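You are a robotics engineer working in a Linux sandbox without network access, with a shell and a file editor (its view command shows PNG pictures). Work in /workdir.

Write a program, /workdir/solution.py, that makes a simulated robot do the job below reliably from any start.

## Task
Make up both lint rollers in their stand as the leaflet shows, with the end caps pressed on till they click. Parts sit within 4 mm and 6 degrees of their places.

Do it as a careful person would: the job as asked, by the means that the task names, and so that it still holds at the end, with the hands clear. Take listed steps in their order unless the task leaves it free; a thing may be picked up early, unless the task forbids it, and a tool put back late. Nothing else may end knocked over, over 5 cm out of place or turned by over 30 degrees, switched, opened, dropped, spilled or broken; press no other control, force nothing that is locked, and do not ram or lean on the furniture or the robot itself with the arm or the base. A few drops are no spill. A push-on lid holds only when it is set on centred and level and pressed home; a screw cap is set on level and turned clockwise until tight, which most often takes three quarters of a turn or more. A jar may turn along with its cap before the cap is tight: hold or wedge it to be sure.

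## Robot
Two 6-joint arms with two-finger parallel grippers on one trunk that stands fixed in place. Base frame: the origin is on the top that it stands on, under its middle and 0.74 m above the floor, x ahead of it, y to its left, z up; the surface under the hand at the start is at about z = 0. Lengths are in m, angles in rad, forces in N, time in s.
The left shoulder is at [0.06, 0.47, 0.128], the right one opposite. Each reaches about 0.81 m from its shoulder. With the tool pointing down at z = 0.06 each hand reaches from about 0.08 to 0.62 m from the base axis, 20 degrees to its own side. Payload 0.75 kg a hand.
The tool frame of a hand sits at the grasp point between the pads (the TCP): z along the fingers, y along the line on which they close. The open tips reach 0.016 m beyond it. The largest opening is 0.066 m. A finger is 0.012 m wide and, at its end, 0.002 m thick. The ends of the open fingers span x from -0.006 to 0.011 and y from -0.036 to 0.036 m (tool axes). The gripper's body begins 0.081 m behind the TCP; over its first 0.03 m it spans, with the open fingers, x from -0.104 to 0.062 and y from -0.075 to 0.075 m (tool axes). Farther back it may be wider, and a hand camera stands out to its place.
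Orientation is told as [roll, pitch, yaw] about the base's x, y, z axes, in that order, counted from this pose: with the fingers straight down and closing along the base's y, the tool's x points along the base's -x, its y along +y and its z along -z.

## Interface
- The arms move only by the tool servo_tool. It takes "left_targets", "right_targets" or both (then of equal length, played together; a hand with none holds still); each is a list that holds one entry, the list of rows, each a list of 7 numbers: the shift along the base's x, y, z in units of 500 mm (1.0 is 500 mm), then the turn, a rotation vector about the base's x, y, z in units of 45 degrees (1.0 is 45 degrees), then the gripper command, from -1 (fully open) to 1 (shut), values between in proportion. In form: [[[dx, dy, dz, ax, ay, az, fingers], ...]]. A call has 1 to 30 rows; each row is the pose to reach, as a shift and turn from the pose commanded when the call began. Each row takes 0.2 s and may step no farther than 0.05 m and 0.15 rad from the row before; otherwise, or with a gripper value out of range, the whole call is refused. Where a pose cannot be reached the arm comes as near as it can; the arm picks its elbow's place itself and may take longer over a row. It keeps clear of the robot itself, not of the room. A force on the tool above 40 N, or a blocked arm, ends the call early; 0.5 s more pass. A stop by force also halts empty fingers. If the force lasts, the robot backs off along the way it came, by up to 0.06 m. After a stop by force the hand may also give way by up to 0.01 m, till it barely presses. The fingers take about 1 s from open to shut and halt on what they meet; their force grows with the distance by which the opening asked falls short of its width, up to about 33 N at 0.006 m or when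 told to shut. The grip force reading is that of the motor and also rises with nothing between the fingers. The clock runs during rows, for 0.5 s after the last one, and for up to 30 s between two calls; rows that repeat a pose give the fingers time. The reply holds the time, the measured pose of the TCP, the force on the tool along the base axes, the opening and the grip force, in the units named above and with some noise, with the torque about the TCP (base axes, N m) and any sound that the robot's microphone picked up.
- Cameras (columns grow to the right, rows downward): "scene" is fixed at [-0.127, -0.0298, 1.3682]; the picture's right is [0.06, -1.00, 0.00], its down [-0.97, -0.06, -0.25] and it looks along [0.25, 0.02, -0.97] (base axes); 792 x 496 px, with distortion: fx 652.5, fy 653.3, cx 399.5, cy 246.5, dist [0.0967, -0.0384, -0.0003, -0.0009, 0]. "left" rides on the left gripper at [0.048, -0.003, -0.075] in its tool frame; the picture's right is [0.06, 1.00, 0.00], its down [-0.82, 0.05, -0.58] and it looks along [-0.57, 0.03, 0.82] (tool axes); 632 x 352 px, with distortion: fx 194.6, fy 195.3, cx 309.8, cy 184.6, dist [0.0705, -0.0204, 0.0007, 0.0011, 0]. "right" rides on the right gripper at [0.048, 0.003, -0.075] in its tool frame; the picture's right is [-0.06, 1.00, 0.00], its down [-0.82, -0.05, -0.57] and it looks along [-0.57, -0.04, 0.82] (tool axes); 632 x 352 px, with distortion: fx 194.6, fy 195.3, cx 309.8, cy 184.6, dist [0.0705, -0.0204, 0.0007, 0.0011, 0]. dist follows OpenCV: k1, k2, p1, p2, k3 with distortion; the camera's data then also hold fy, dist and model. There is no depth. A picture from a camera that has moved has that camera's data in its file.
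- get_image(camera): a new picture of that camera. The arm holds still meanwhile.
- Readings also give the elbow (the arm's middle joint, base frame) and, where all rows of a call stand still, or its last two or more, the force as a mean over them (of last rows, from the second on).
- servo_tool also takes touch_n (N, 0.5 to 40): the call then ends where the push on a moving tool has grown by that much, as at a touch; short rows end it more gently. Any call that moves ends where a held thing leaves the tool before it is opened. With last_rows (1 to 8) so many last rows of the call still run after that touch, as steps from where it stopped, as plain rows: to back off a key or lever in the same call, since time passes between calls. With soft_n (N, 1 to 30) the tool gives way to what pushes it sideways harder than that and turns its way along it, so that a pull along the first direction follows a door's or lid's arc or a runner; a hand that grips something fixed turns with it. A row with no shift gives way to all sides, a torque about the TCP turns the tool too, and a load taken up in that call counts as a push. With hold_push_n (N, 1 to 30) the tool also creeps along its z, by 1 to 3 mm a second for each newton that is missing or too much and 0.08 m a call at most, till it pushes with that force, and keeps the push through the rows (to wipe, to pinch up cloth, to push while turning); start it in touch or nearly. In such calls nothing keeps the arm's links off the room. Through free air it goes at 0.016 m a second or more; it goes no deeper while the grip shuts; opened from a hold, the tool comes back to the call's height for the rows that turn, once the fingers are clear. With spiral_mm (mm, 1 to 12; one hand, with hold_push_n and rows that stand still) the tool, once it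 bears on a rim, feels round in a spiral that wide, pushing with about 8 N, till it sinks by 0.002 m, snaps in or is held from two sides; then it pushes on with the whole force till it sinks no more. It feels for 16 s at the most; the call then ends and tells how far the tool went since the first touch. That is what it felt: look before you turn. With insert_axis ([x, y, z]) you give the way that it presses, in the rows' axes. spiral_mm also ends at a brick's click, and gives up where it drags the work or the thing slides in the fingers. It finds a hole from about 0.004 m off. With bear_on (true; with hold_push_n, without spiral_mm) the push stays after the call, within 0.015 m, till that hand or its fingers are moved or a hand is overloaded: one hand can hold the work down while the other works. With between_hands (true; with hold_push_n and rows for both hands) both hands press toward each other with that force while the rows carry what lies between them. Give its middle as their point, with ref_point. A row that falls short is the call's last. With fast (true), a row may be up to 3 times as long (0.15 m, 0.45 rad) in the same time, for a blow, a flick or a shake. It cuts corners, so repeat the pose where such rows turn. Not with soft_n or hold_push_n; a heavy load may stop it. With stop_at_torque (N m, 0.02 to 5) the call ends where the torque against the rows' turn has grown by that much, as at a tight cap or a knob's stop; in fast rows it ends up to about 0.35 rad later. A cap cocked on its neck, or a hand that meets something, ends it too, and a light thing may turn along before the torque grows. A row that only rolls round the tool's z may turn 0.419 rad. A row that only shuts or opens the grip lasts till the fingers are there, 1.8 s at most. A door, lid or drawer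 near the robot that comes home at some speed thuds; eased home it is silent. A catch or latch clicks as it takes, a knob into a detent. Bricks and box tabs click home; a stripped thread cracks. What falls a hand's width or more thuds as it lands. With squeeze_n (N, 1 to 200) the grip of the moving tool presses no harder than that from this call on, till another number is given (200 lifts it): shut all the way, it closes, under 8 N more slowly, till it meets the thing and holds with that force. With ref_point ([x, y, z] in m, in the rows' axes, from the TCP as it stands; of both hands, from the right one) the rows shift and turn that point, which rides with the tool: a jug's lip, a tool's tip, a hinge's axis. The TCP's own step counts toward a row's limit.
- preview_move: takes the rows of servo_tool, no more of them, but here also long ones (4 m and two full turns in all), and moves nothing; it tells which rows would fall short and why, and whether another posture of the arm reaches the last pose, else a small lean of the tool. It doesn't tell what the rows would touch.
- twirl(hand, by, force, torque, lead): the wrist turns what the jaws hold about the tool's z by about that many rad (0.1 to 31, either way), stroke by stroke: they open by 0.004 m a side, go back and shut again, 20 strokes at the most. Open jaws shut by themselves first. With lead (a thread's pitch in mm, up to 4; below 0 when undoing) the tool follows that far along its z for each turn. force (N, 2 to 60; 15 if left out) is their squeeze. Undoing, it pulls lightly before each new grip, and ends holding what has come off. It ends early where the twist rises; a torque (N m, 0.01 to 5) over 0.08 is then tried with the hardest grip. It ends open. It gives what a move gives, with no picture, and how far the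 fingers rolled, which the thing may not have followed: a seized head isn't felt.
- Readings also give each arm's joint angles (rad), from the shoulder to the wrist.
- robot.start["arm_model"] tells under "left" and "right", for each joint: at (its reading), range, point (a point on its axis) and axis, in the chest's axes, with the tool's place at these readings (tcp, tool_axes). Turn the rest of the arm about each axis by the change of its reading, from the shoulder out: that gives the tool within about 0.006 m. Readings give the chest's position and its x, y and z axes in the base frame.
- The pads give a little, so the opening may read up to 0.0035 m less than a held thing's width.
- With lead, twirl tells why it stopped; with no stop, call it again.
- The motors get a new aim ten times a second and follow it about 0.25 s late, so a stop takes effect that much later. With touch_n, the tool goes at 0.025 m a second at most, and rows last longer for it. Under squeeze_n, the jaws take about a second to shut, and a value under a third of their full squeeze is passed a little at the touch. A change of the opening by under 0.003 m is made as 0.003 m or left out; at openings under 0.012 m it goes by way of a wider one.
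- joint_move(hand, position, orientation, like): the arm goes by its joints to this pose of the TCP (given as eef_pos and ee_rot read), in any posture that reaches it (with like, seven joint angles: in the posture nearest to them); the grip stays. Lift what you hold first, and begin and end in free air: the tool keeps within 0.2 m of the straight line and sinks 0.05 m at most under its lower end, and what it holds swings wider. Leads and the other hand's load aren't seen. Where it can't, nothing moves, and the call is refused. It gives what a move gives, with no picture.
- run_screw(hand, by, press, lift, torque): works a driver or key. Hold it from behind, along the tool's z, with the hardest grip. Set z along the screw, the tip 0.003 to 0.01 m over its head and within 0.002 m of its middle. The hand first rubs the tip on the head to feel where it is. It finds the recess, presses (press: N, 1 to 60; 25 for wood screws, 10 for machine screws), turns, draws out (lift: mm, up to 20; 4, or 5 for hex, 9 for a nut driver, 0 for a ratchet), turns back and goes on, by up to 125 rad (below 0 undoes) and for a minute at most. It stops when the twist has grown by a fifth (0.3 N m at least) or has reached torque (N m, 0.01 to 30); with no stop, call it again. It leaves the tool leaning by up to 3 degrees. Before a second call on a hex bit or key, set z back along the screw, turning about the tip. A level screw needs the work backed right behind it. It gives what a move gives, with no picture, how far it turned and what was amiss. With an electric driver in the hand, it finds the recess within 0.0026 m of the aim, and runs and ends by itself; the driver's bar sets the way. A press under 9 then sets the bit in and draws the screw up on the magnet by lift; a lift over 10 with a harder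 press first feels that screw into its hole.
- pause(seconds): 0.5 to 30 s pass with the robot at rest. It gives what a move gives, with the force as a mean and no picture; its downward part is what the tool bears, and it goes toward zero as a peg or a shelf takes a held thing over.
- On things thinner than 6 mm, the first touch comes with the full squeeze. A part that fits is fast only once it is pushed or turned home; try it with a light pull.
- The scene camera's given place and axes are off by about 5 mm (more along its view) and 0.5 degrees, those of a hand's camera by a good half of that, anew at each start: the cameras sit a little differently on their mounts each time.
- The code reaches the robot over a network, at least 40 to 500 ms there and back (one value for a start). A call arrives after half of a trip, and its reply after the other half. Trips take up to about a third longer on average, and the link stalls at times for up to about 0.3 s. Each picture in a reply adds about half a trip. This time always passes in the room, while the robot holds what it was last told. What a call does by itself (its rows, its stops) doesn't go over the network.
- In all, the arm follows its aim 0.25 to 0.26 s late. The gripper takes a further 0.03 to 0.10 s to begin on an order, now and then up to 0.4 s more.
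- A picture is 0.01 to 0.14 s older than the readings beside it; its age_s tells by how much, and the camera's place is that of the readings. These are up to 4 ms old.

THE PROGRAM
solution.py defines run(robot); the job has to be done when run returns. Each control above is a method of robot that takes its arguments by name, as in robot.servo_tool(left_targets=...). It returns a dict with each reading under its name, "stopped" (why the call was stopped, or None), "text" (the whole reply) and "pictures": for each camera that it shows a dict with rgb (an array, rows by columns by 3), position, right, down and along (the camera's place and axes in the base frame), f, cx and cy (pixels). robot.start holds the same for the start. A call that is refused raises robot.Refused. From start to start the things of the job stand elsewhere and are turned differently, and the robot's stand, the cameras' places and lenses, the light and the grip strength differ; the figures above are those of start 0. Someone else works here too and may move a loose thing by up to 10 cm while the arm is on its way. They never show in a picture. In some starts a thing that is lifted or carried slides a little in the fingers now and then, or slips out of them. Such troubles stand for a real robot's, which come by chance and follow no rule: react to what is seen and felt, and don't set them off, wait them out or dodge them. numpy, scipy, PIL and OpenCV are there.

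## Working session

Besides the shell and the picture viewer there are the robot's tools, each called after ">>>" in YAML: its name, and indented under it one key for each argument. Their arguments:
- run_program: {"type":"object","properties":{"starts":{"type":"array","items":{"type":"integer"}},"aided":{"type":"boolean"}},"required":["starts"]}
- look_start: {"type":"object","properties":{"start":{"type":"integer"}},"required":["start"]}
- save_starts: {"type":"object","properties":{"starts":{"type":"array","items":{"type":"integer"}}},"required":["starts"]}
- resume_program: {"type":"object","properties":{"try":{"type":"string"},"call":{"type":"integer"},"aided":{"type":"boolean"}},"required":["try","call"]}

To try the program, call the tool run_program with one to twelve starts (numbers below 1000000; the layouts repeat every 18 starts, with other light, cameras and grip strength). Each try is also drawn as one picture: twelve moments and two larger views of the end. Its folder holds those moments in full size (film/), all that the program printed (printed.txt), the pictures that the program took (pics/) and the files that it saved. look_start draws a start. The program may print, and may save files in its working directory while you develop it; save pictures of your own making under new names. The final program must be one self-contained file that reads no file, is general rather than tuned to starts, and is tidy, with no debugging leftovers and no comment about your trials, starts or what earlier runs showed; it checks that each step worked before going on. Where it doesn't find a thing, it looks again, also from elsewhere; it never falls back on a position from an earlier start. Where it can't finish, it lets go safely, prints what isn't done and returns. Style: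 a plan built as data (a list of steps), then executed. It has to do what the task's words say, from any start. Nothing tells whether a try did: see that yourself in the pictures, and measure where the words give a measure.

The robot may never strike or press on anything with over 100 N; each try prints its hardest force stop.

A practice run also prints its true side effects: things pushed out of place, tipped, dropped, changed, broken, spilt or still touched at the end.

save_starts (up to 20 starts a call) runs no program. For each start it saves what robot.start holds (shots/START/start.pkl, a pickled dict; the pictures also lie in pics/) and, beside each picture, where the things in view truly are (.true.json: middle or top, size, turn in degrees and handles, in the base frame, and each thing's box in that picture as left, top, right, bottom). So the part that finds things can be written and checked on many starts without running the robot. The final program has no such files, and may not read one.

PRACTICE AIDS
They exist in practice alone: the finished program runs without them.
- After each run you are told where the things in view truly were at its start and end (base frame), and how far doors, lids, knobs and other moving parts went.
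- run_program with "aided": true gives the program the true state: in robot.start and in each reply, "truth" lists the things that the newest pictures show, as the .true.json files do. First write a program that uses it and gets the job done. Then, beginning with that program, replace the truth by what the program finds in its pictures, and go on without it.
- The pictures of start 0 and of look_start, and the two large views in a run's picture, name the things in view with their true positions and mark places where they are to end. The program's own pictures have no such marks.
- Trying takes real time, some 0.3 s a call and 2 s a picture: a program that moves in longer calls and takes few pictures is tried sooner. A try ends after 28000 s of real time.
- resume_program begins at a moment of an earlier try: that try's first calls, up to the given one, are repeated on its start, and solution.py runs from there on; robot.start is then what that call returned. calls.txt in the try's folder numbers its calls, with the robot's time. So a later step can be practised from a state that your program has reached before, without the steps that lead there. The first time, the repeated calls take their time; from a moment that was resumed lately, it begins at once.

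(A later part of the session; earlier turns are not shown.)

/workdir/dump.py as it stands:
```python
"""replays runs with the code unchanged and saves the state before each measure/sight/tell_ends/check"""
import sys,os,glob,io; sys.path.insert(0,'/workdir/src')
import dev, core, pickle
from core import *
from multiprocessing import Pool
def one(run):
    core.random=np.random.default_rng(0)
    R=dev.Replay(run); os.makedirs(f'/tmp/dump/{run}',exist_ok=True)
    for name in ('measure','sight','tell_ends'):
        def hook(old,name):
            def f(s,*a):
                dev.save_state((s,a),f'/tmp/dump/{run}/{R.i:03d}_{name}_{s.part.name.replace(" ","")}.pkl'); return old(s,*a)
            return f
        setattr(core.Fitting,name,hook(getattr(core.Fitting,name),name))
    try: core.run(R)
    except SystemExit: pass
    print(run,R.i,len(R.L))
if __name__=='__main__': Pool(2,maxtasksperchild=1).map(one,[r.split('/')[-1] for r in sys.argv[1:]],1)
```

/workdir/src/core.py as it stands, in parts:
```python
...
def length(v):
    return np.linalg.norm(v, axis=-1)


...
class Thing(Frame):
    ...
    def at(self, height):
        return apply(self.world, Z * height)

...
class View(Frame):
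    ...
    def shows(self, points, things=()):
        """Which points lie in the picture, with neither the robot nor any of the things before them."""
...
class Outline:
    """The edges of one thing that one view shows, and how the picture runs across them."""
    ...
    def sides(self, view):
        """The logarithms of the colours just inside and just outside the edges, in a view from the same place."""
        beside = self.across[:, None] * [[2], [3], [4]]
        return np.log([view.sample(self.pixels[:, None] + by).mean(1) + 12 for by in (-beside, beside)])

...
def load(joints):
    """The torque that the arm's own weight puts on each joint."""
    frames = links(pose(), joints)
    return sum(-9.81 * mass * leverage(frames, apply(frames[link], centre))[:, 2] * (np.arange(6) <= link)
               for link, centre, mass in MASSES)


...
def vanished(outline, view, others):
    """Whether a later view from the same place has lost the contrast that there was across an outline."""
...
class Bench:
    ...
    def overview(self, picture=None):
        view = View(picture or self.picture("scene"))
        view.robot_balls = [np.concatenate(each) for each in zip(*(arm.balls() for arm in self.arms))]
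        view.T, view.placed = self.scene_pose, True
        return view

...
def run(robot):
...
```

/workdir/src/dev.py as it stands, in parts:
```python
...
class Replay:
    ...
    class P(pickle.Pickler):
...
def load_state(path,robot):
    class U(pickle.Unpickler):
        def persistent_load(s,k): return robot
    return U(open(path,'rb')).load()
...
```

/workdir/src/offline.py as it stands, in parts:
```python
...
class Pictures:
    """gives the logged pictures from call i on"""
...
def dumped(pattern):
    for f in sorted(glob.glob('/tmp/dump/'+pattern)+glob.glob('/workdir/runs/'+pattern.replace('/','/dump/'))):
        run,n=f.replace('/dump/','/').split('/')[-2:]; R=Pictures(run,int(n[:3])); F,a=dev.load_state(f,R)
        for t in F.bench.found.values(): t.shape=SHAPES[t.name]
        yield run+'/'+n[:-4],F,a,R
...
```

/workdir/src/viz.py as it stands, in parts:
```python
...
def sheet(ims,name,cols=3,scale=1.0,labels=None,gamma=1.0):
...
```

```bash
cd /workdir && cat parts/70_search.py src/dev.py src/offline.py stub_aided.py build.py
```

```text
# ---------------------------------------------------------------------------------------------
# Searching the bench for things
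# ---------------------------------------------------------------------------------------------

CORNER, EXTENT = np.array([-0.1, -0.72]), np.array([0.9, 1.44])     # the part of the top that is searched
NEAR_BOARD = 0.23
CAPS = ("pink cap", "white cap")

# A way for a thing to rest: its pose at the origin; the mix of the logarithms of red, green and blue in which it then
# stands out from the ground; heights at which it does; and how far inside its outline that begins.
Rest = namedtuple("Rest", "pose tint heights inset", defaults=[0])
WHITE, PINK, AZURE, HAZE, HOLE = (1, 1, -0.5), (1.6, -1.2, 0.4), (-1, 0, 1), (-2, 0, 3), (-0.5, 0, 0)


def lying(name, tint, height=None, rise=0):
    """On its side, with its middle at a height and its axis rising by an angle (degrees)."""
    height = height or PARTS[name].radius
    return Rest(shifted(spun(1, (90 - rise) * DEG), Z * height) @ pose(p=-Z * PARTS[name].height / 2), tint, [height])


RESTS = {
    "board": [Rest(pose(), (1, -1, 0), [0.003])],
    "stand": [Rest(pose(), (-1, 1, 0), [0.006, 0.023, 0.04])],
    "leaflet": [Rest(spun(1, 29.3 * DEG), (0, 2, -1), [0.01, 0.09, 0.17, 0.25])],
    "tub": [Rest(pose(), WHITE, [0.085])],
    "spool": [Rest(pose(), AZURE, [0.02, 0.06, 0.098]), lying("spool", AZURE)],
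    "pink handle": [lying("pink handle", PINK, *way) for way in ((0.022, 0), (0.0174, 7), (0.0176, -6))],
    "pink cap": [Rest(pose(), PINK, [0.01]), lying("pink cap", PINK)],
    "white handle": [lying("white handle", WHITE, *way) for way in ((0.0295, 0), (0.027, 8.5), (0.0245, -11))],
    "long roll": [Rest(pose(), WHITE, [0.02, 0.07]), Rest(pose(), HOLE, [0.096], 0.004), lying("long roll", WHITE)],
    "short roll": [Rest(pose(), WHITE, [0.015, 0.04]), Rest(pose(), HOLE, [0.06], 0.006), lying("short roll", WHITE)],
    "white cap": [Rest(pose(), WHITE, [0.01]), lying("white cap", WHITE)],
    "cover": [Rest(pose(), HAZE, [0.04, 0.085, 0.127]), lying("cover", HAZE)],
}


def lattice(corner, counts, cell, z):
    x, y = np.indices(counts) * cell
    return np.stack([x + corner[0], y + corner[1], 0 * x + z], -1)


def against_ground(view, known, board):
    """How each pixel differs from the bare ground behind it, in the logarithm of each colour; a fourth channel
    weighs it, with nothing for what is known already and little for a view whose pose is unsure."""
    pixels = lattice((1, 1), view.size // 3, 3, 0)[..., :2].swapaxes(0, 1)
    rays = view.rays(pixels).reshape(*pixels.shape[:2], 3)
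    ends = view.eye + rays * np.minimum((view.eye[2] - Board.height) / np.maximum(-rays[..., 2:], 1e-3), 3)
    seen = cv2.erode(np.uint8(view.shows(ends, known)), np.ones((3, 3))) > 0
    zones = np.digitize(board.distance(flat(ends)), [-0.006, 0.002, NEAR_BOARD]) if board else 0 * seen
    colours, ground = view.sample(pixels), np.zeros(ends.shape, np.float32)
    for zone in range(3):
        if (seen & (zones == zone)).any():
            ground[zones >= zone] = np.median(colours[seen & (zones == zone)], axis=0)
    ground, seen = (cv2.resize(np.float32(image), tuple(view.size)) for image in (ground, seen))
    return np.dstack([np.log((view.rgb + 12) / (ground + 12)), seen * (1 if view.placed else 0.15)])


def candidates(images, name, rest, board):
    """Likely poses for a thing that rests in one way. The views are laid over each other at some heights; there its
    tint has to stand out inside its outline, and not round it."""
    thing = Thing(name, rest.pose)
    size = length(flat(apply(thing.T, thing.shape.corners))).max()
    cell = max(size / 35, 0.004)
    half = int(size / cell) + 4
    yaws = np.arange(0.0, 360, 360 if name in PARTS and thing.axis[2] > 0.9 else np.clip(150 // half, 3, 10))
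    turns = [cv2.getRotationMatrix2D((half, half), yaw, 1) for yaw in yaws]
    cells, scores = lattice(CORNER, (EXTENT / cell).astype(int), cell, 0), 0
    for z in rest.heights:
        seen = np.array([view.sample(view.project(cells + Z * (z + 0.006)), image) for view, image in images.items()])
        layer = (np.tanh(seen[..., :3] @ np.float32(rest.tint) / 0.35) * seen[..., 3]).sum(0) / (seen[..., 3].sum(0) + 1)
        beyond = (thing.distance(lattice(-half * cell * LEVEL, (2 * half + 1,) * 2, cell, z)) + rest.inset) / cell
        inside = np.clip(0.5 - beyond, 0, 1)
        round_it = (beyond > 0.3) & (beyond < 3.5)
        pattern = (inside / inside.sum() - 0.85 * round_it / round_it.sum()) / len(rest.heights)
        scores += np.array([cv2.filter2D(layer, -1, cv2.warpAffine(pattern, turn, pattern.shape)) for turn in turns])
        layers.append(layer * 0.7 + 0.3); del layers[:-9]  # dev
    if board:
        scores *= board.distance(cells) < NEAR_BOARD
        cells[..., 2] = Board.height * (board.distance(cells) < 0) * (name != "leaflet")
    peaks = np.argwhere((scores == ndimage.maximum_filter(scores, 7, mode="wrap")) & (scores > 0.4 * scores.max()))
    return [(scores[k, i, j], shifted(spun(2, yaws[k] * DEG), cells[i, j]) @ rest.pose)
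            for k, i, j in peaks[np.argsort(-scores[tuple(peaks.T)])][:6]]


layers = []  # dev


def likeness(views, thing, others):
    """How like a thing the views are where it is taken to be, by edges and by colour, and on how many samples."""
    share, count = support(views, thing, others)
    if thing.name in PARTS:
        outlines = [Outline(view, thing, others) for view in views]
        sides = [outline.sides(outline.view)[:, outline.cue == thing.shape.cue]
                 for outline in outlines if thing.shape.cue in outline.cue]
        if sides:
            inner, outer = np.hstack(sides)
            likeness.hue = np.median(inner @ [1, -1, 0])  # dev
            if thing.shape.clear:
                share += 0.25 * np.tanh((inner - outer) @ HAZE / 0.1).mean()
            elif (np.median(inner @ [1, -1, 0]) > REDDISH) != (thing.shape.cue == RED):
                share /= 2
    return share, count


def vanished(outline, view, others):
    """Whether a later view from the same place has lost the contrast that there was across an outline."""
    seen = view.shows(outline.points, [other for other in others if other.name != outline.thing.name])
    if seen.sum() < 15:
        return False
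    before, after = (np.subtract(*outline.sides(each))[seen] for each in (outline.view, view))
    kept, full = (np.clip((before * each).sum(1) / (length(before) ** 2 + 0.15 ** 2), -1, 1) for each in (after, before))
    note("kept", outline.thing.name, kept.sum() / full.sum(), full.sum(), seen.sum()) if kept.sum() < vanished.show * full.sum() else 0  # dev
    return kept.sum() < 0.55 * full.sum() - 1


vanished.show = 0.75  # dev


def footings(part, board, margin=4 * MM):
    """The poses in which an upright part can stand about where it is: on the board, beside it, astride its edge."""
    place, radius = flat(part.middle), part.shape.radius
    local = apply(inv(board.world), place)[:2]
    beyond, side = max(zip(np.abs(local) - Board.half, (0, 1)))
    tilt = Board.height / (radius + np.clip(beyond - 2 * MM, 0, radius))
    axis = board.world[:3, side] * np.sign(local[side]) * tilt + Z * np.sqrt(1 - tilt ** 2)
    astride = axis_pose(place - flat(axis) * part.shape.height / 2 + Z * radius * tilt, axis)
    ways = (pose(p=place + Z * Board.height), -1, 0), (astride, 0, radius), (pose(p=place), radius, 1)
    return [T for T, least, most in ways if least - margin < beyond < most + margin]


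def fit_resting(views, thing, others, board, leeways):
    """Fits a thing that rests on the ground, within each of several leeways; on the board's edge it may be tilted."""
    corners, freedoms, starts = thing.shape.corners, [[LEVEL, Z]], None
    if thing.name in PARTS and thing.axis[2] > 0.8:
        starts = footings(thing, board)
    elif thing.name in PARTS and np.ptp(np.sign(board.distance(flat(apply(thing.world, corners))))):
        freedoms.append([(1, 1, 0.7), (1.5, 1.5, 1)])
    size = length(corners - corners.mean(0)).max()
    spreads = [leeway * np.divide(freedom, [[1], [size]]) for leeway, freedom in product(leeways, freedoms)]
    best_fit(views, thing, others, spreads, corners.mean(0), starts)


def tint_at(view, part, points, tint, others):
    """How much of a tint a view has at some points of a part; NaN where it does not show them."""
    points = apply(part.world, np.vstack(points))
    seen = view.shows(points, others)
    if seen.mean() < 0.4:
        return np.nan
    return np.median(np.log(view.sample(view.project(points[seen])[None]) + 12) @ tint)


def closedness(views, part, height, others):
    """Whether an end of the cover or of a cap looks closed (above 0) or open (below 0). A cap's open end has a dark
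    socket. The cover's open end shows one layer of its bluish plastic, where the wall beside it shows two."""
    votes, end, outward, ring = [0.0], Z * height, Z if height else -Z, spokes(36)
    for view in views:
        eye = apply(inv(part.world), view.eye) - end
        if part.shape.clear:
            near = ring[ring @ unit(flat(eye)) > 0.6] * part.shape.radius
            here = [end + ring * radius for radius in (0.008, 0.014, 0.02)]
            there = [end + near - outward * depth for depth in (0.006, 0.012, 0.018, 0.024)]
            tint, least = np.multiply(AZURE, 3), -0.02
        else:
            here, there, tint, least = [end + ring * 0.0015], [end + ring * 0.01], np.ones(3) / 3, -0.12
        vote = tint_at(view, part, here, tint, others) - tint_at(view, part, there, tint, others) - least
        if outward @ unit(eye) > 0.45 and np.isfinite(vote):
            votes.append(np.clip(vote, -0.1, 0.1) / length(eye))
    note("closedness", part.name, height, np.array(votes) * 100)  # dev
    return sum(votes)


def turn_right_way(views, part, others):
    """Takes the end of a part that looks closed for its top."""
    others = [other for other in others if other is not part]
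    if closedness(views, part, 0, others) > closedness(views, part, part.shape.height, others):
        part.T = part.T @ reversal(part)


def locate(views, name, known, board, last_seen=None):
    """The thing of that name where the views show it best, or None."""
    def tried(score, start, *leeways):
        thing = Thing(name, start)
        fit_resting(placed, thing, known, board, leeways if name in PARTS else [4 * MM, 12 * MM])
        share, count = likeness(placed, thing, known)
        has_room = name not in PARTS or min(other.distance(thing.middle) for other in known) > 4 * MM
        return (share * count / (count + 40) + 0.3 * score) * has_room, score, thing

    images = {view: against_ground(view, known, board) for view in views}
    placed = [view for view in views if view.placed]
    results = [tried(*candidate, 4 * MM) for rest in RESTS[name] for candidate in candidates(images, name, rest, board)]
    results += [tried(0.3, last_seen.T, 2 * MM)] if last_seen else []
    results += [tried(score, thing.T, 2 * MM, 5 * MM) for _, score, thing in sorted(results, key=first)[-2:]]
    merit, _, best = max(results, key=first, default=(0, 0, None))
    locate.results = [(r[0], r[2]) for r in results]  # dev
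    if board and merit < 0.44:
        return None
    if name in CAPS:
        turn_right_way(placed, best, known)
    return best
"""dev only: room from the truth"""
import core
from shapefit import *
def true_room(entries):
    th={t.name:t for t in map(true_thing,[e for e in entries if 'size' in e]) if t}
    c=flat(th['board'].T[:3,3]); fx=[]
    lf=[e for e in entries if 'leaflet' in e['name']]
    lf=flat(lf[0]['centre']) if lf else c+[.26,0,0]
    fx.append(Thing('leaflet',shifted(spun(1,29.3*DEG),lf-X*.095),shape=Box([0,-.215,0],[.1,.215,.308])))
    fx.append(Thing('tub',pose(p=c+[.075,-.52,0]),shape=Box([-.12,-.09,0],[.12,.09,.135])))
    fx.append(Thing('wall',pose(p=c),shape=Box([-2,.625,-1],[2,2,2]))); fx.append(Thing('wall',pose(p=c),shape=Box([.39,-2,-1],[2,2,2])))
    fx.append(Thing('ceiling',pose(p=c),shape=Box([.05,-2,.62],[2,2,2])))
    ground=[Thing('table',pose(),shape=Box([-2,-2,-1],[2,2,0])),th['board']]
    for n in ('pink handle','white handle'):
        for z in (.016,th[n].shape.height-.022): fx.append(Thing('rest',pose(p=flat(th[n].at(z))),shape=Box([-.007,-.022,0],[.007,.022,.037])))
    return th,fx,ground
import os, traceback, time, viz
from harness import Rec
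np.set_printoptions(precision=1,suppress=True,linewidth=250,sign=' ',legacy='1.25')
class Log(Rec):
    truth={}
    def put(s,name,kw,r):
        Rec.put(s,name,kw,r)
        for e in r.get('truth') or []: s.truth[e['name']]=e
        if name in('servo_tool','joint_move'):
            h=kw.get('hand') or ('left' if 'left_targets' in kw else 'right')
            extra=[l for l in r['text'].splitlines() if not l.startswith(('left','right','chest','clock'))]
            if name=='servo_tool' or extra or r['stopped']: core.note('   ',name[:5],h,r['clock'],'F',r[h+'_ft_force'],'open',r[h+'_opening'],r[h+'_finger_force'],r['stopped'] or '',extra or '')
def instrument(robot):
    robot=Log(robot); out=open('out.txt','w'); os.makedirs('snaps',exist_ok=True)
    def note(*a): print(robot.n,*[round(float(x),4 if abs(x)<.1 else 2) if isinstance(x,(float,np.floating)) else x for x in a],file=out,flush=True)
    def snap(tag,views,things,others):
        ims=[viz.overlay(v,things,others,s=2,C=core) for v in views]
        im=np.hstack([i[::-1,::-1][:704,330:934] for i in ims if i.shape[0]==704] or ims[:1]).copy()
        cv2.putText(im,f'{robot.n} {tag}',(4,20),0,.7,(255,255,0),2); cv2.imwrite(f'snaps/{robot.n:03d}_{tag.replace(" ","_")}.jpg',im[...,::-1])
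        for t in things:
            for e in robot.truth.values():
                k=true_thing(e) if 'size' in e else None
                if k and k.name==t.name: note('      vs truth',t.name,(t.middle-e['centre'])*1e3,'true tilt',e['tilt'],e['foot_top_z'])
    core.note,core.snap=note,snap
    return robot
def main(robot,aided=False):
    robot=instrument(robot); t=time.process_time()
    checkpoints()
    try: core.run(robot)
    except Trouble as e:
        print('TROUBLE',e); core.note('TROUBLE',e)
        for c in ('scene','left','right'): robot.get_image(camera=c)
    except Exception: print(traceback.format_exc()[-700:])
    core.note('cpu',time.process_time()-t)
class Replay:
    class Refused(Exception): pass
    def __init__(s,run,upto=1e9):
        import harness
        s.L=[e for e in harness.load(run) if e[0]!='note']; s.start=s.L[0][2]; s.i=0; s.upto=upto
    def __getattr__(s,name):
        def call(**kw):
            s.i+=1
            if s.i>=min(len(s.L),s.upto): raise SystemExit
            n,k,r=s.L[s.i]
            if n!=name: print('diverged at',s.i,n,name); raise SystemExit
            return r
        return call
import pickle
def save_state(obj,path,small=False):
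    class P(pickle.Pickler):
        def persistent_id(s,o): return 'robot' if isinstance(o,(Rec,Replay)) else 'view' if small and isinstance(o,View) else None
    with open(path,'wb') as f: P(f).dump(obj)
def load_state(path,robot):
    class U(pickle.Unpickler):
        def persistent_load(s,k): return robot
    return U(open(path,'rb')).load()
def checkpoints():
    old=core.Fitting.__init__
    def init(s,bench,step):
        save_state(bench,f'state_{bench.robot.n:03d}_{core.PLAN.index(step)}.pkl'); old(s,bench,step)
    core.Fitting.__init__=init
    os.makedirs('dump',exist_ok=True)
    def hook(old,name):
        def f(s,*a):
            save_state((s,a),f'dump/{s.bench.robot.n:03d}_{name}_{s.part.name.replace(" ","")}.pkl',True); return old(s,*a)
        return f
    for name in ('measure','sight','tell_ends'): setattr(core.Fitting,name,hook(getattr(core.Fitting,name),name))
def resumed(robot,run,k):
    import glob
    robot=instrument(robot); b=load_state(sorted(glob.glob(f'/workdir/runs/{run}/state_*_{k}.pkl'))[0],robot)
    for n,p in b.found.items(): p.shape=SHAPES[n]
    checkpoints(); return b
"""dev only: feeds the logged pictures of a run to a fresh Bench, whatever moves the present code would make"""
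import dev, core, harness, pickle
from core import *
from shapefit import true_thing
class Feed:
    def __init__(s,run,upto=60):
        s.L=[]
        with open(f'/workdir/runs/{run}/log.pkl','rb') as f:
            while len(s.L)<upto:
                try: e=pickle.load(f)
                except EOFError: break
                for p in e[2]['pictures'].values(): p['rgb']=cv2.imdecode(p['rgb'],1)
                s.L.append(e)
        s.start=s.L[0][2]; s.truth={}
        for n,k,r in s.L:
            for e in r.get('truth') or []: s.truth.setdefault(e['name'],e)
    def pictures(s,bench):
        for n,k,r in s.L[1:]:
            if n=='get_image': yield k['camera'],r['pictures'][k['camera']]
            elif n=='joint_move': bench.arms[k['hand']=='right'].take(r)
            elif n=='servo_tool': return
NAMES={'pink roller handle':'pink handle','white roller handle':'white handle','short sticky roll':'short roll','long sticky roll':'long roll','blue spool':'spool','clear roller cover':'cover','pink end cap':'pink cap','white end cap':'white cap','roller stand':'stand','red felt board':'board','lint roller leaflet':'leaflet','small washing tub':'tub'}
def placed(run):
    import os
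    f=f'/tmp/placed_{run}.pkl'
    if not os.path.exists(f):
        B,V,T=placed_(run); B.robot=None
        for a in B.arms: a.robot=None
        pickle.dump((B,V,T),open(f,'wb'))
    return pickle.load(open(f,'rb'))
def placed_(run):
    F=Feed(run); B=Bench(F); P=F.start['pictures']
    V={'scene':[B.overview(P['scene'])],**{a.side:[B.glance(a,P[a.side])] for a in B.arms}}
    for cam,p in F.pictures(B): V[cam].append(B.overview(p) if cam=='scene' else B.glance(B.arms[cam=='right'],p))
    V['scene']=V['scene'][1:2]
    for a in B.arms: V[a.side]=V[a.side][:5 if run.startswith('014') else 6]
    B.place(V['scene'][0],[V['left'],V['right']])
    return B,sum(V.values(),[]),{NAMES[n]:e for n,e in F.truth.items() if n in NAMES}
def error(B,thing,T):
    e=T[thing.name]; c=apply(thing.world,thing.shape.corners).mean(0)
    if thing.name=='leaflet': c=thing.at(0)+[.095,0,.133]
    return (c-flat(B.board.at(0))-e['centre']+flat(T['board']['centre']))*1e3
def true_things(B,T):
    off=B.board.T@inv(true_thing(T['board']).T)
    if off[0,0]<0: off=B.board.T@spun(2,np.pi)@inv(true_thing(T['board']).T)
    th=[t for t in (true_thing(e) for e in T.values()) if t]
    th+=[Thing('tub',pose(p=flat(T['tub']['centre']))),Thing('leaflet',shifted(spun(2,(T['leaflet']['yaw']+90)*DEG)@spun(1,29.3*DEG),flat(T['leaflet']['centre'])-X*.095))]
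    for t in th: t.T=off@t.T
    return {t.name:t for t in th}
import glob
class Pictures:
    """gives the logged pictures from call i on"""
    class Refused(Exception): pass
    cache={}
    def __init__(s,run,i):
        if run not in s.cache:
            s.cache.clear(); L=s.cache[run]=[]
            with open(f'/workdir/runs/{run}/log.pkl','rb') as f:
                while True:
                    try: L.append(pickle.load(f))
                    except EOFError: break
        s.L,s.i,s.truth=s.cache[run],i,{}
    def get_image(s,camera):
        s.i+=1
        while s.L[s.i][0]!='get_image' or s.L[s.i][1]['camera']!=camera: s.i+=1
        r=s.L[s.i][2]; p=r['pictures'][camera]
        for e in r.get('truth') or []: s.truth[NAMES.get(e['name'])]=e
        return {'pictures':{camera:{**p,'rgb':cv2.imdecode(p['rgb'],1)}}}
def dumped(pattern):
    for f in sorted(glob.glob('/tmp/dump/'+pattern)+glob.glob('/workdir/runs/'+pattern.replace('/','/dump/'))):
        run,n=f.replace('/dump/','/').split('/')[-2:]; R=Pictures(run,int(n[:3])); F,a=dev.load_state(f,R)
        for t in F.bench.found.values(): t.shape=SHAPES[t.name]
        yield run+'/'+n[:-4],F,a,R
Bench.outlines={}; Arm.setbacks=0
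import sys; sys.path.insert(0,'/workdir/src')
import dev
def run(robot): dev.main(robot,True)
import glob,sys
def text(dev=True):
    t='\n\n'.join(open(f).read() for f in sorted(glob.glob('/workdir/parts/*.py')))
    return t+'\n\ndef note(*a): pass\ndef snap(*a,**k): pass\n' if dev else ''.join(l for l in t.splitlines(True) if not l.rstrip().endswith('# dev'))
if __name__=='__main__':
    open('/workdir/src/core.py','w').write(text())
    if 'final' in sys.argv: open('/workdir/solution.py','w').write(text(False))
```

```bash
cd /workdir && cat t61.py t51.py t50.py src/harness.py src/ed.py summ.py; ls /tmp/dump; ps aux | grep python | head; df -h /workdir /tmp
```

```text
import sys,time,re; sys.path.insert(0,'/workdir/src')
from offline import *
vanished.show=9; D={}; G={}
for run in sorted(glob.glob('runs/01[89]*')):
    f=glob.glob(run+'/state_*_0.pkl')[0]; n=int(f[-9:-6]); R=Pictures(run[5:],n-1); B=dev.load_state(f,R); s=B.overview()
    O={t.name:Outline(s,t,B.things) for t in B.loose}
    for tag,F,a,R in dumped(run[5:]+'/*'):
        if not any(e[0]=='get_image' and e[1]['camera']=='scene' for e in R.L[R.i+1:R.i+(4 if 'measure' in tag else 3)]): continue
        v=F.bench.overview()
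        for name,o in O.items():
            core.note=lambda _,name,r,full,n: (G if F.bench.found[name].parent else D).setdefault(name,[]).append((round(float(r),2),round(float(full)),int(n),tag[9:16]))
            vanished(o,v,F.bench.things)
for k,v in D.items(): print(k,len(v),'there',sorted(v)[:3],'\n      gone',len(G.get(k,[])),sorted(G.get(k,[]))[-3:])
import sys,time; sys.path.insert(0,'/workdir/src')
from offline import *; import viz
ims=[]
for pat in sys.argv[1:]:
  for tag,F,a,R in dumped(pat):
    h=F.roller[0]; print(tag,'before',h.axis[:2]/DEG); V=F.measure(*a); print('after',h.axis[:2]/DEG,F.coarse*1e3,F.foot*1e3,[apply(inv(h.world),t.at(t.shape.height))*1e3 for t in F.roller[1:]])
    for v,s in zip(V[::-1],(5,10)):
        for th in ([],[*F.roller,F.part]): ims.append(viz.overlay(v,th,F.bench.things,s=s,crop=(h.at(F.step.mouth-.004),200//s))[::-1,::-1])
viz.sheet(ims,'a',4,gamma=.6)
import sys,time,re; sys.path.insert(0,'/workdir/src')
from offline import *
for run in sorted(glob.glob('runs/018*')):
    L=[l for l in open(run+'/out.txt') if re.match(r'\d+ (measure|CAUGHT)',l)]; out=[]
    for a,b,c in zip(L,L[1:],L[2:]):
        m=re.match(r'(\d+) measure (.*) foot \[(.*?)\]',a); n=re.match(r'(\d+) measure (.*) foot \[(.*?)\]',b)
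        if not(m and n) or 'handle' in m[2]: continue
        mouth=[s.mouth for s in PLAN if s.part==m[2]][0]*1e3
        if float(m[3].split()[2])>mouth+1.5 and float(n[3].split()[2])<mouth+1.6 and int(n[1])-int(m[1])==3:
            for tag,F,args,R in dumped(f'{run[5:]}/{int(m[1])-2:03d}_m*'):
                F.measure(*args); out.append('%s%s %.1f>%.1f'%(''.join(x[0] for x in m[2].split()),'!' if 'CAUGHT' in c else '',length(F.coarse[:2])*1e3,length(F.foot[:2])*1e3))
    print(run[-3:],', '.join(out))
import pickle, numpy as np, cv2
class Rec:
    """records calls + replies; pictures are kept as png bytes"""
    def __init__(s,robot):
        s.r=robot; s.Refused=robot.Refused; s.start=robot.start; s.f=open('log.pkl','wb'); s.n=0; s.put('start',{},robot.start)
    def put(s,name,kw,r):
        r=dict(r); r['pictures']={c:{**p,'rgb':cv2.imencode('.png',p['rgb'])[1]} for c,p in r.get('pictures',{}).items()}
        pickle.dump((name,kw,r),s.f); s.f.flush()
    def note(s,**kw): s.put('note',kw,{})
    def __getattr__(s,name):
        def call(**kw):
            r=getattr(s.r,name)(**kw); s.n+=1; s.put(name,kw,r); return r
        return call
def load(run):
    out=[]
    with open(f'/workdir/runs/{run}/log.pkl','rb') as f:
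        while True:
            try: e=pickle.load(f)
            except EOFError: return out
            for p in e[2]['pictures'].values(): p['rgb']=cv2.imdecode(p['rgb'],1)
            out.append(e)
def sub(f,a,b):
    f=f if '/' in f else __import__('glob').glob(f'/workdir/parts/{f}*')[0]
    s=open(f).read(); assert s.count(a)==1,(f,a,s.count(a)); open(f,'w').write(s.replace(a,b))
import sys,glob,re
for r in sorted(glob.glob(f'/workdir/runs/{sys.argv[1]}*')):
    L=open(r+'/out.txt').read().splitlines(); out=[]
    for l in L:
        w=l.split()
        if len(w)<2: continue
        if w[1]=='plan': m=re.match(r'(\d+) plan (.*) (left|right) ([\d.]+) slope ([-\d.]+)',l); out.append(f"| {m[1]} {''.join(x[0] for x in m[2].split())}{m[3][0].upper()}{float(m[5]):.0f}")
        elif w[1]=='CAUGHT': out.append('c')
        elif w[1]=='WIDER': out.append('w')
        elif w[1]=='pushed' and w[2]!='10': out.append('p'+w[2])
        elif w[1]=='TROUBLE': out.append(f'T{w[0]}')
        elif w[1]=='cpu': out.append('cpu '+w[2])
    print(r.split('/')[-1],' '.join(out))
018_start100
018_start101
018_start102
018_start103
018_start104
018_start112
019_start105
019_start106
019_start107
019_start108
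019_start109
019_start110
019_start111
019_start113
019_start114
019_start115
019_start116
019_start117
agent     6876  0.0  0.0   4320  2664 ?        S    08:14   0:00 grep python
Filesystem      Size  Used Avail Use% Mounted on
/dev/vda        252G  6.5G   75G   8% /
/dev/vda        252G  6.5G   75G   8% /
```

```bash
cd /workdir && export OMP_NUM_THREADS=1 OPENBLAS_NUM_THREADS=1 && cat src/viz.py && cat > t62.py <<'E'
import sys,time,re; sys.path.insert(0,'/workdir/src')
from offline import *; import viz
vanished.show=9; ims=[]
for case in sys.argv[1:]:
    st,n0,name=case.split('/'); run=glob.glob(f'runs/01[89]_start{st}')[0]
    f=glob.glob(run+'/state_*_0.pkl')[0]; n=int(f[-9:-6]); R=Pictures(run[5:],n-1); B=dev.load_state(f,R); s=B.overview()
    o=Outline(s,B.found[name],B.things)
    for tag,F,a,R in dumped(run[5:]+f'/{n0}*'):
        v=F.bench.overview(); core.note=lambda *a: print(tag,R.i,*a)
        vanished(o,v,F.bench.things)
        seen = v.shows(o.points, [t for t in F.bench.things if t.name != name])
        c=o.pixels.mean(0).astype(int); h=int(max(40,np.ptp(o.pixels,axis=0).max()*.8))
        for w in (s,v):
            M=np.float32([[150/h,0,150-c[0]*150/h],[0,150/h,150-c[1]*150/h]]); im=cv2.warpAffine(w.rgb,M,(300,300)).astype(np.uint8)
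            for p,k in zip(o.pixels,seen): cv2.circle(im,tuple(((p-c)*150/h+150).astype(int).tolist()),1,(0,255,0) if k else (0,0,255),-1)
            ims.append(im)
viz.sheet(ims,'a',6)
E
python3 t62.py 107/255/stand 105/283/stand 105/299/tub 105/375/tub "110/178/white cap" 112/399/cover 116/584/cover 105/383/cover
```

```text
import numpy as np, cv2
def sheet(ims,name,cols=3,scale=1.0,labels=None,gamma=1.0):
    ims=[cv2.resize(np.ascontiguousarray(i),None,fx=scale,fy=scale,interpolation=cv2.INTER_AREA if scale<1 else cv2.INTER_CUBIC) for i in ims]
    h=max(i.shape[0] for i in ims); w=max(i.shape[1] for i in ims); rows=-(-len(ims)//cols)
    W=np.zeros((h*rows,w*cols,3),np.uint8)
    for k,i in enumerate(ims):
        if i.ndim==2: i=np.dstack([i]*3)
        i=(255*(i/255)**gamma).astype(np.uint8)
        cv2.putText(i,str(labels[k] if labels else k),(3,14),0,0.5,(255,255,0),1)
        W[k//cols*h:k//cols*h+i.shape[0],k%cols*w:k%cols*w+i.shape[1]]=i
    cv2.imwrite(f'/workdir/pics/{name}.png',W[...,::-1])
def overlay(view,things,others=(),s=2,crop=None,C=None):
    if C is None: import core as C
    im=cv2.resize(np.clip(view.rgb,0,255).astype(np.uint8),None,fx=s,fy=s,interpolation=cv2.INTER_CUBIC)
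    for t in things:
        o=C.Outline(view,t,[*things,*others])
        if not len(o.local): continue
        off,good=o.match(1.5)
        for u,d,g in zip(o.pixels,off,good):
            q=g*np.exp(-(d/1.2)**2)
            cv2.circle(im,tuple(np.rint(((u+.5)*s-.5)*16).astype(int)),14,(0,255,0) if q>.4 else (255,200,0) if q>.15 else (255,0,0),-1,cv2.LINE_AA,4)
    if crop is not None:
        c=(view.project(crop[0])*s).astype(int); r=crop[1]*s
        im=cv2.copyMakeBorder(im,r,r,r,r,cv2.BORDER_CONSTANT); c=np.clip(c,0,view.size*s); im=im[c[1]:c[1]+2*r,c[0]:c[0]+2*r]
    return im
019_start107/255_measure_pinkcap 258 kept stand 0.017985098 11.445884 15
019_start105/283_sight_longroll 285 kept stand 0.4544008 108.82455 114
019_start105/299_measure_longroll 302 kept tub -0.09711749 10.287649 20
019_start105/375_measure_whitecap 378 kept tub 0.39083922 19.83984 31
019_start110/178_measure_whitehandle 181 kept white cap -0.54402083 15.094473 16
018_start112/399_sight_cover 401 kept cover 0.24283981 14.912619 29
019_start116/584_measure_whitehandle 587 kept cover 0.44795117 13.321489 20
019_start105/383_sight_cover 385 kept cover 0.5411798 19.984735 37
```

View /workdir/pics/a.png

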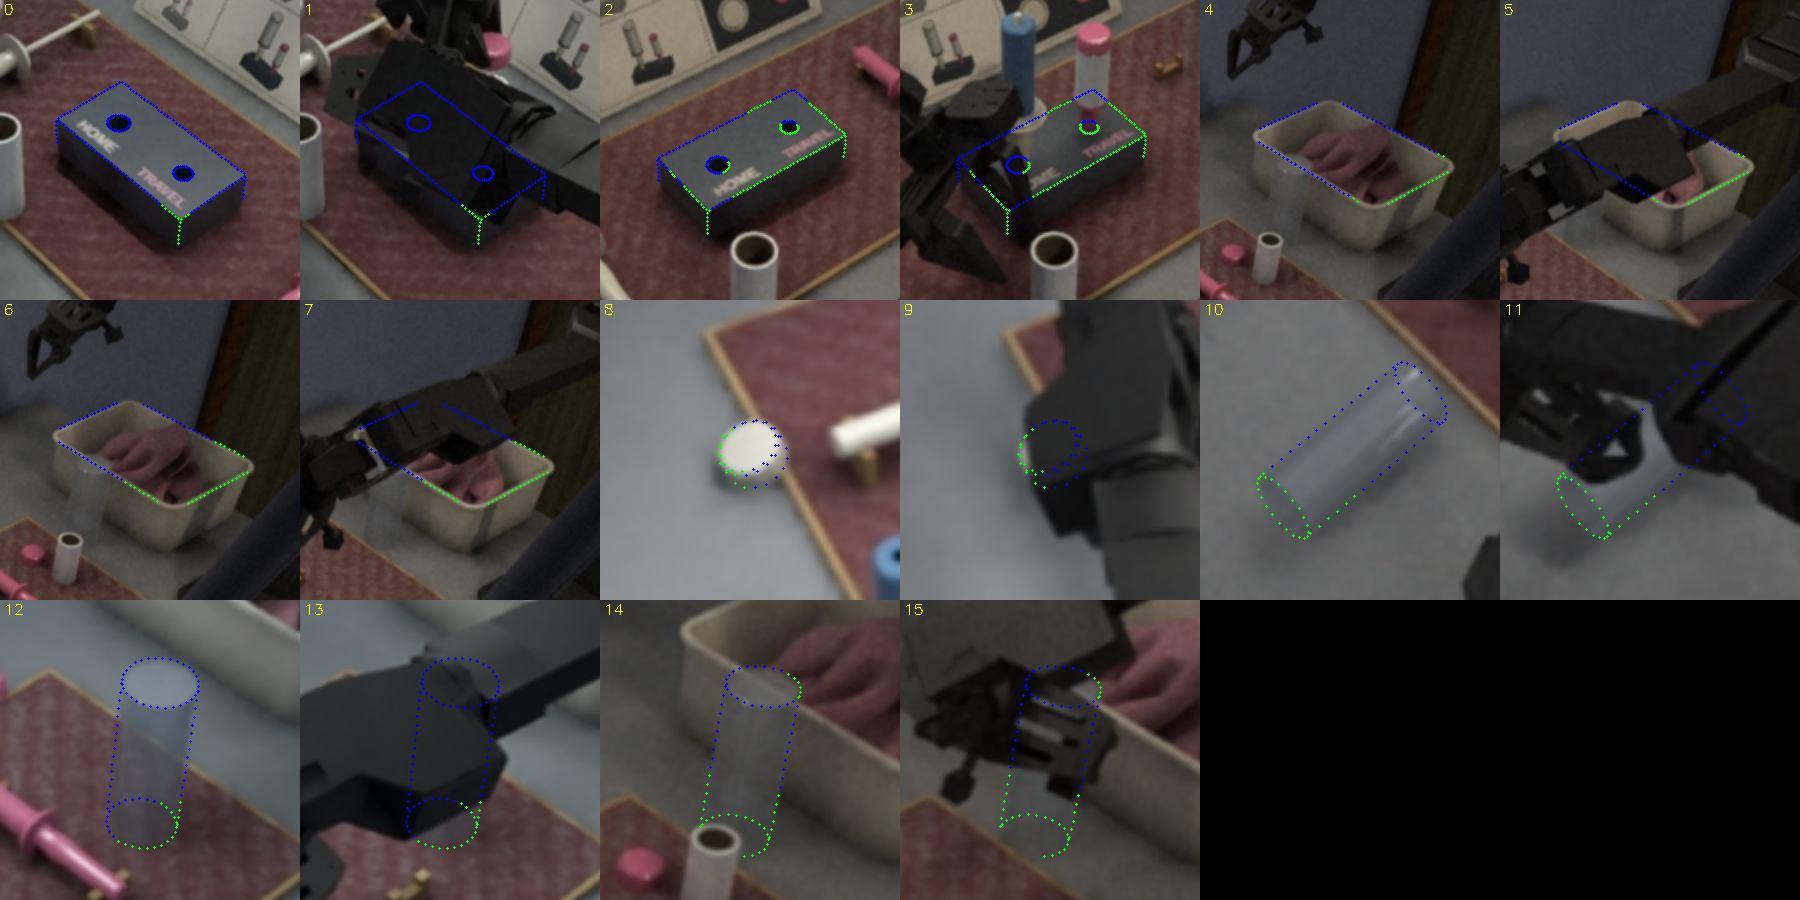

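```bash
cd /workdir && export OMP_NUM_THREADS=1 OPENBLAS_NUM_THREADS=1 && cat > t63.py <<'E'
import sys,time,re; sys.path.insert(0,'/workdir/src')
from offline import *
D=[]
for run in sorted(glob.glob('runs/01[89]*')):
    f=glob.glob(run+'/state_*_0.pkl')[0]; n=int(f[-9:-6]); R=Pictures(run[5:],n-1); B=dev.load_state(f,R); s=B.overview()
    s.robot_balls[1]=s.robot_balls[1]+0.015
    O={t.name:Outline(s,t,B.things) for t in B.loose}; P={t.name:t.at(0) for t in B.loose}
    for tag,F,a,R in dumped(run[5:]+'/*'):
        if not any(e[0]=='get_image' and e[1]['camera']=='scene' for e in R.L[R.i+1:R.i+(4 if 'measure' in tag else 3)]): continue
        v=F.bench.overview(); v.robot_balls[1]=v.robot_balls[1]+0.015
        for name,o in O.items():
            t=F.bench.found[name]; gone=length(t.at(0)-P[name])>0.02 and length(t.at(getattr(t.shape,'height',0))-P[name])>0.02
            seen = v.shows(o.points, [x for x in F.bench.things if x.name != name])
            if seen.sum()<5: continue
            D.append((tag[9:16],name,gone,len(seen),o.sides(s)[:,seen],o.sides(v)[:,seen]))
pickle.dump(D,open('/tmp/van.pkl','wb'))
E
time python3 t63.py; ps aux | grep dump.py | wc -l
```

```text
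1
real	0m20.637s
user	0m18.306s
sys	0m0.605s
```

```bash
cd /workdir && cat > t64.py <<'E'
import pickle,numpy as np
D=pickle.load(open('/tmp/van.pkl','rb')); L=lambda v:np.linalg.norm(v,axis=-1)
for k,eps in ((1,.15),(2,.15),(3,.15),(3,.25)):
    print('k',k,eps)
    S={}
    for tag,name,gone,n,b,a in D:
        b=b[0]-b[1]; a=a[0]-a[1]
        if len(b)<max(20,.35*n): continue
        f=(lambda x:np.clip(x,-1,1)) if k==1 else (lambda x:np.tanh(k*x))
        kept,full=(f((b*e).sum(1)/(L(b)**2+eps**2)).sum() for e in (a,b))
        S.setdefault((name,gone),[]).append((round(float(kept/full),2),tag))
    for name in sorted({n for n,g in S}):
        t=sorted(S.get((name,False),[])); g=sorted(S.get((name,True),[]))
        print(' ',name,len(t),t[:3],'|',len(g),g[-3:], np.percentile([x[0] for x in g],[50,90]).round(2) if g else '')
E
python3 t64.py | tr -d "'"
```

```text
k 1 0.15
  cover 258 [(0.57, 105/106), (0.62, 105/271), (0.64, 112/096)] | 9 [(0.13, 100/560), (0.15, 113/370), (0.16, 116/803)] [0.09 0.15]
  leaflet 389 [(0.83, 109/369), (0.87, 102/269), (0.87, 113/083)] | 0 [] 
  long roll 159 [(0.75, 112/096), (0.76, 103/288), (0.78, 112/057)] | 71 [(0.14, 109/398), (0.14, 109/412), (0.14, 109/435)] [0.01 0.08]
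  pink cap 60 [(0.79, 114/060), (0.8, 114/086), (0.85, 111/041)] | 160 [(0.16, 109/380), (0.16, 109/420), (0.17, 109/302)] [0.03 0.1 ]
  pink handle 13 [(0.53, 116/320), (0.55, 116/149), (0.55, 116/206)] | 157 [(0.18, 115/077), (0.23, 100/288), (0.23, 100/308)] [0.04 0.11]
  short roll 37 [(0.41, 103/082), (0.66, 103/056), (0.69, 117/059)] | 167 [(0.15, 112/185), (0.21, 108/145), (0.23, 108/220)] [0.02 0.1 ]
  spool 128 [(0.65, 117/195), (0.68, 102/230), (0.7, 117/211)] | 105 [(0.06, 102/246), (0.06, 102/362), (0.06, 117/261)] [0.02 0.04]
  stand 260 [(0.39, 103/418), (0.46, 104/753), (0.49, 101/287)] | 0 [] 
  tub 266 [(0.4, 105/106), (0.45, 105/383), (0.54, 105/134)] | 0 [] 
  white cap 231 [(0.76, 103/274), (0.76, 107/332), (0.76, 115/340)] | 58 [(0.23, 113/345), (0.23, 113/370), (0.24, 113/331)] [-0.06  0.1 ]
  white handle 99 [(0.75, 102/089), (0.85, 107/273), (0.86, 107/255)] | 153 [(0.17, 117/582), (0.17, 117/692), (0.18, 117/312)] [0.03 0.13]
k 2 0.15
  cover 258 [(0.56, 112/096), (0.65, 105/106), (0.66, 105/271)] | 9 [(0.13, 100/560), (0.16, 113/370), (0.2, 116/803)] [0.1  0.17]
  leaflet 389 [(0.86, 109/369), (0.88, 109/351), (0.9, 102/269)] | 0 [] 
  long roll 159 [(0.78, 103/288), (0.8, 112/096), (0.83, 112/057)] | 71 [(0.16, 109/412), (0.16, 109/435), (0.17, 109/380)] [0.02 0.13]
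  pink cap 60 [(0.92, 114/060), (0.92, 114/086), (0.95, 107/146)] | 160 [(0.24, 109/238), (0.24, 109/380), (0.25, 109/302)] [0.03 0.18]
  pink handle 13 [(0.57, 116/042), (0.59, 116/320), (0.61, 116/149)] | 157 [(0.21, 115/077), (0.27, 100/288), (0.28, 100/308)] [0.05 0.13]
  short roll 37 [(0.41, 103/082), (0.7, 117/059), (0.74, 103/056)] | 167 [(0.26, 112/185), (0.33, 108/145), (0.37, 108/220)] [0.03 0.18]
  spool 128 [(0.75, 117/195), (0.76, 102/230), (0.77, 100/179)] | 105 [(0.09, 117/528), (0.09, 117/582), (0.12, 117/261)] [0.02 0.08]
  stand 260 [(0.48, 103/418), (0.57, 104/753), (0.59, 101/287)] | 0 [] 
  tub 266 [(0.32, 105/383), (0.34, 105/106), (0.47, 105/134)] | 0 [] 
  white cap 231 [(0.77, 107/332), (0.87, 103/274), (0.89, 105/184)] | 58 [(0.39, 113/345), (0.4, 113/370), (0.41, 113/331)] [-0.08  0.16]
  white handle 99 [(0.74, 102/089), (0.91, 117/177), (0.95, 107/273)] | 153 [(0.22, 117/528), (0.22, 117/582), (0.22, 117/692)] [0.04 0.17]
k 3 0.15
  cover 258 [(0.51, 112/096), (0.64, 112/057), (0.67, 105/271)] | 9 [(0.13, 100/560), (0.16, 113/370), (0.22, 116/803)] [0.11 0.17]
  leaflet 389 [(0.86, 109/369), (0.87, 109/351), (0.88, 117/528)] | 0 [] 
  long roll 159 [(0.78, 103/288), (0.81, 112/096), (0.84, 112/057)] | 71 [(0.17, 109/412), (0.17, 109/435), (0.19, 109/380)] [0.03 0.16]
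  pink cap 60 [(0.95, 114/086), (0.96, 107/061), (0.96, 107/146)] | 160 [(0.27, 109/380), (0.28, 109/238), (0.29, 109/302)] [0.04 0.23]
  pink handle 13 [(0.56, 116/042), (0.63, 116/320), (0.64, 116/149)] | 157 [(0.22, 115/077), (0.29, 100/288), (0.29, 100/308)] [0.06 0.14]
  short roll 37 [(0.4, 103/082), (0.7, 117/059), (0.77, 103/056)] | 167 [(0.34, 112/185), (0.4, 108/145), (0.46, 108/220)] [0.03 0.23]
  spool 128 [(0.77, 100/179), (0.78, 117/195), (0.79, 102/230)] | 105 [(0.12, 117/418), (0.12, 117/528), (0.16, 117/261)] [0.02 0.1 ]
  stand 260 [(0.51, 103/418), (0.61, 104/753), (0.62, 101/287)] | 0 [] 
  tub 266 [(0.25, 105/383), (0.31, 105/106), (0.43, 105/134)] | 0 [] 
  white cap 231 [(0.77, 107/332), (0.9, 105/184), (0.91, 103/274)] | 58 [(0.5, 113/345), (0.51, 113/370), (0.52, 113/331)] [-0.08  0.19]
  white handle 99 [(0.73, 102/089), (0.91, 117/177), (0.98, 100/179)] | 153 [(0.25, 117/473), (0.25, 117/692), (0.26, 101/325)] [0.06 0.21]
k 3 0.25
  cover 258 [(0.65, 105/106), (0.65, 112/096), (0.68, 105/271)] | 9 [(0.14, 105/400), (0.15, 113/370), (0.23, 116/803)] [0.13 0.17]
  leaflet 389 [(0.89, 109/369), (0.9, 108/331), (0.9, 117/364)] | 0 [] 
  long roll 159 [(0.79, 103/288), (0.82, 112/096), (0.84, 112/057)] | 71 [(0.18, 109/351), (0.18, 109/398), (0.22, 109/380)] [0.03 0.15]
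  pink cap 60 [(0.96, 107/061), (0.96, 107/146), (0.96, 111/041)] | 160 [(0.28, 109/238), (0.28, 109/380), (0.29, 109/302)] [0.04 0.22]
  pink handle 13 [(0.57, 116/042), (0.62, 116/320), (0.63, 116/149)] | 157 [(0.22, 115/077), (0.3, 100/288), (0.3, 100/308)] [0.06 0.13]
  short roll 37 [(0.4, 103/082), (0.74, 117/059), (0.77, 103/056)] | 167 [(0.33, 112/185), (0.4, 108/145), (0.45, 108/220)] [0.03 0.22]
  spool 128 [(0.77, 117/195), (0.78, 100/179), (0.78, 102/230)] | 105 [(0.12, 117/418), (0.12, 117/528), (0.15, 117/261)] [0.02 0.1 ]
  stand 260 [(0.54, 103/418), (0.6, 104/753), (0.62, 101/287)] | 0 [] 
  tub 266 [(0.38, 105/383), (0.41, 105/106), (0.56, 105/134)] | 0 [] 
  white cap 231 [(0.77, 107/332), (0.89, 105/184), (0.92, 103/274)] | 58 [(0.48, 113/345), (0.49, 113/370), (0.5, 113/331)] [-0.08  0.19]
  white handle 99 [(0.76, 102/089), (0.91, 117/177), (0.97, 107/255)] | 153 [(0.23, 101/325), (0.23, 117/418), (0.24, 112/277)] [0.05 0.19]
```

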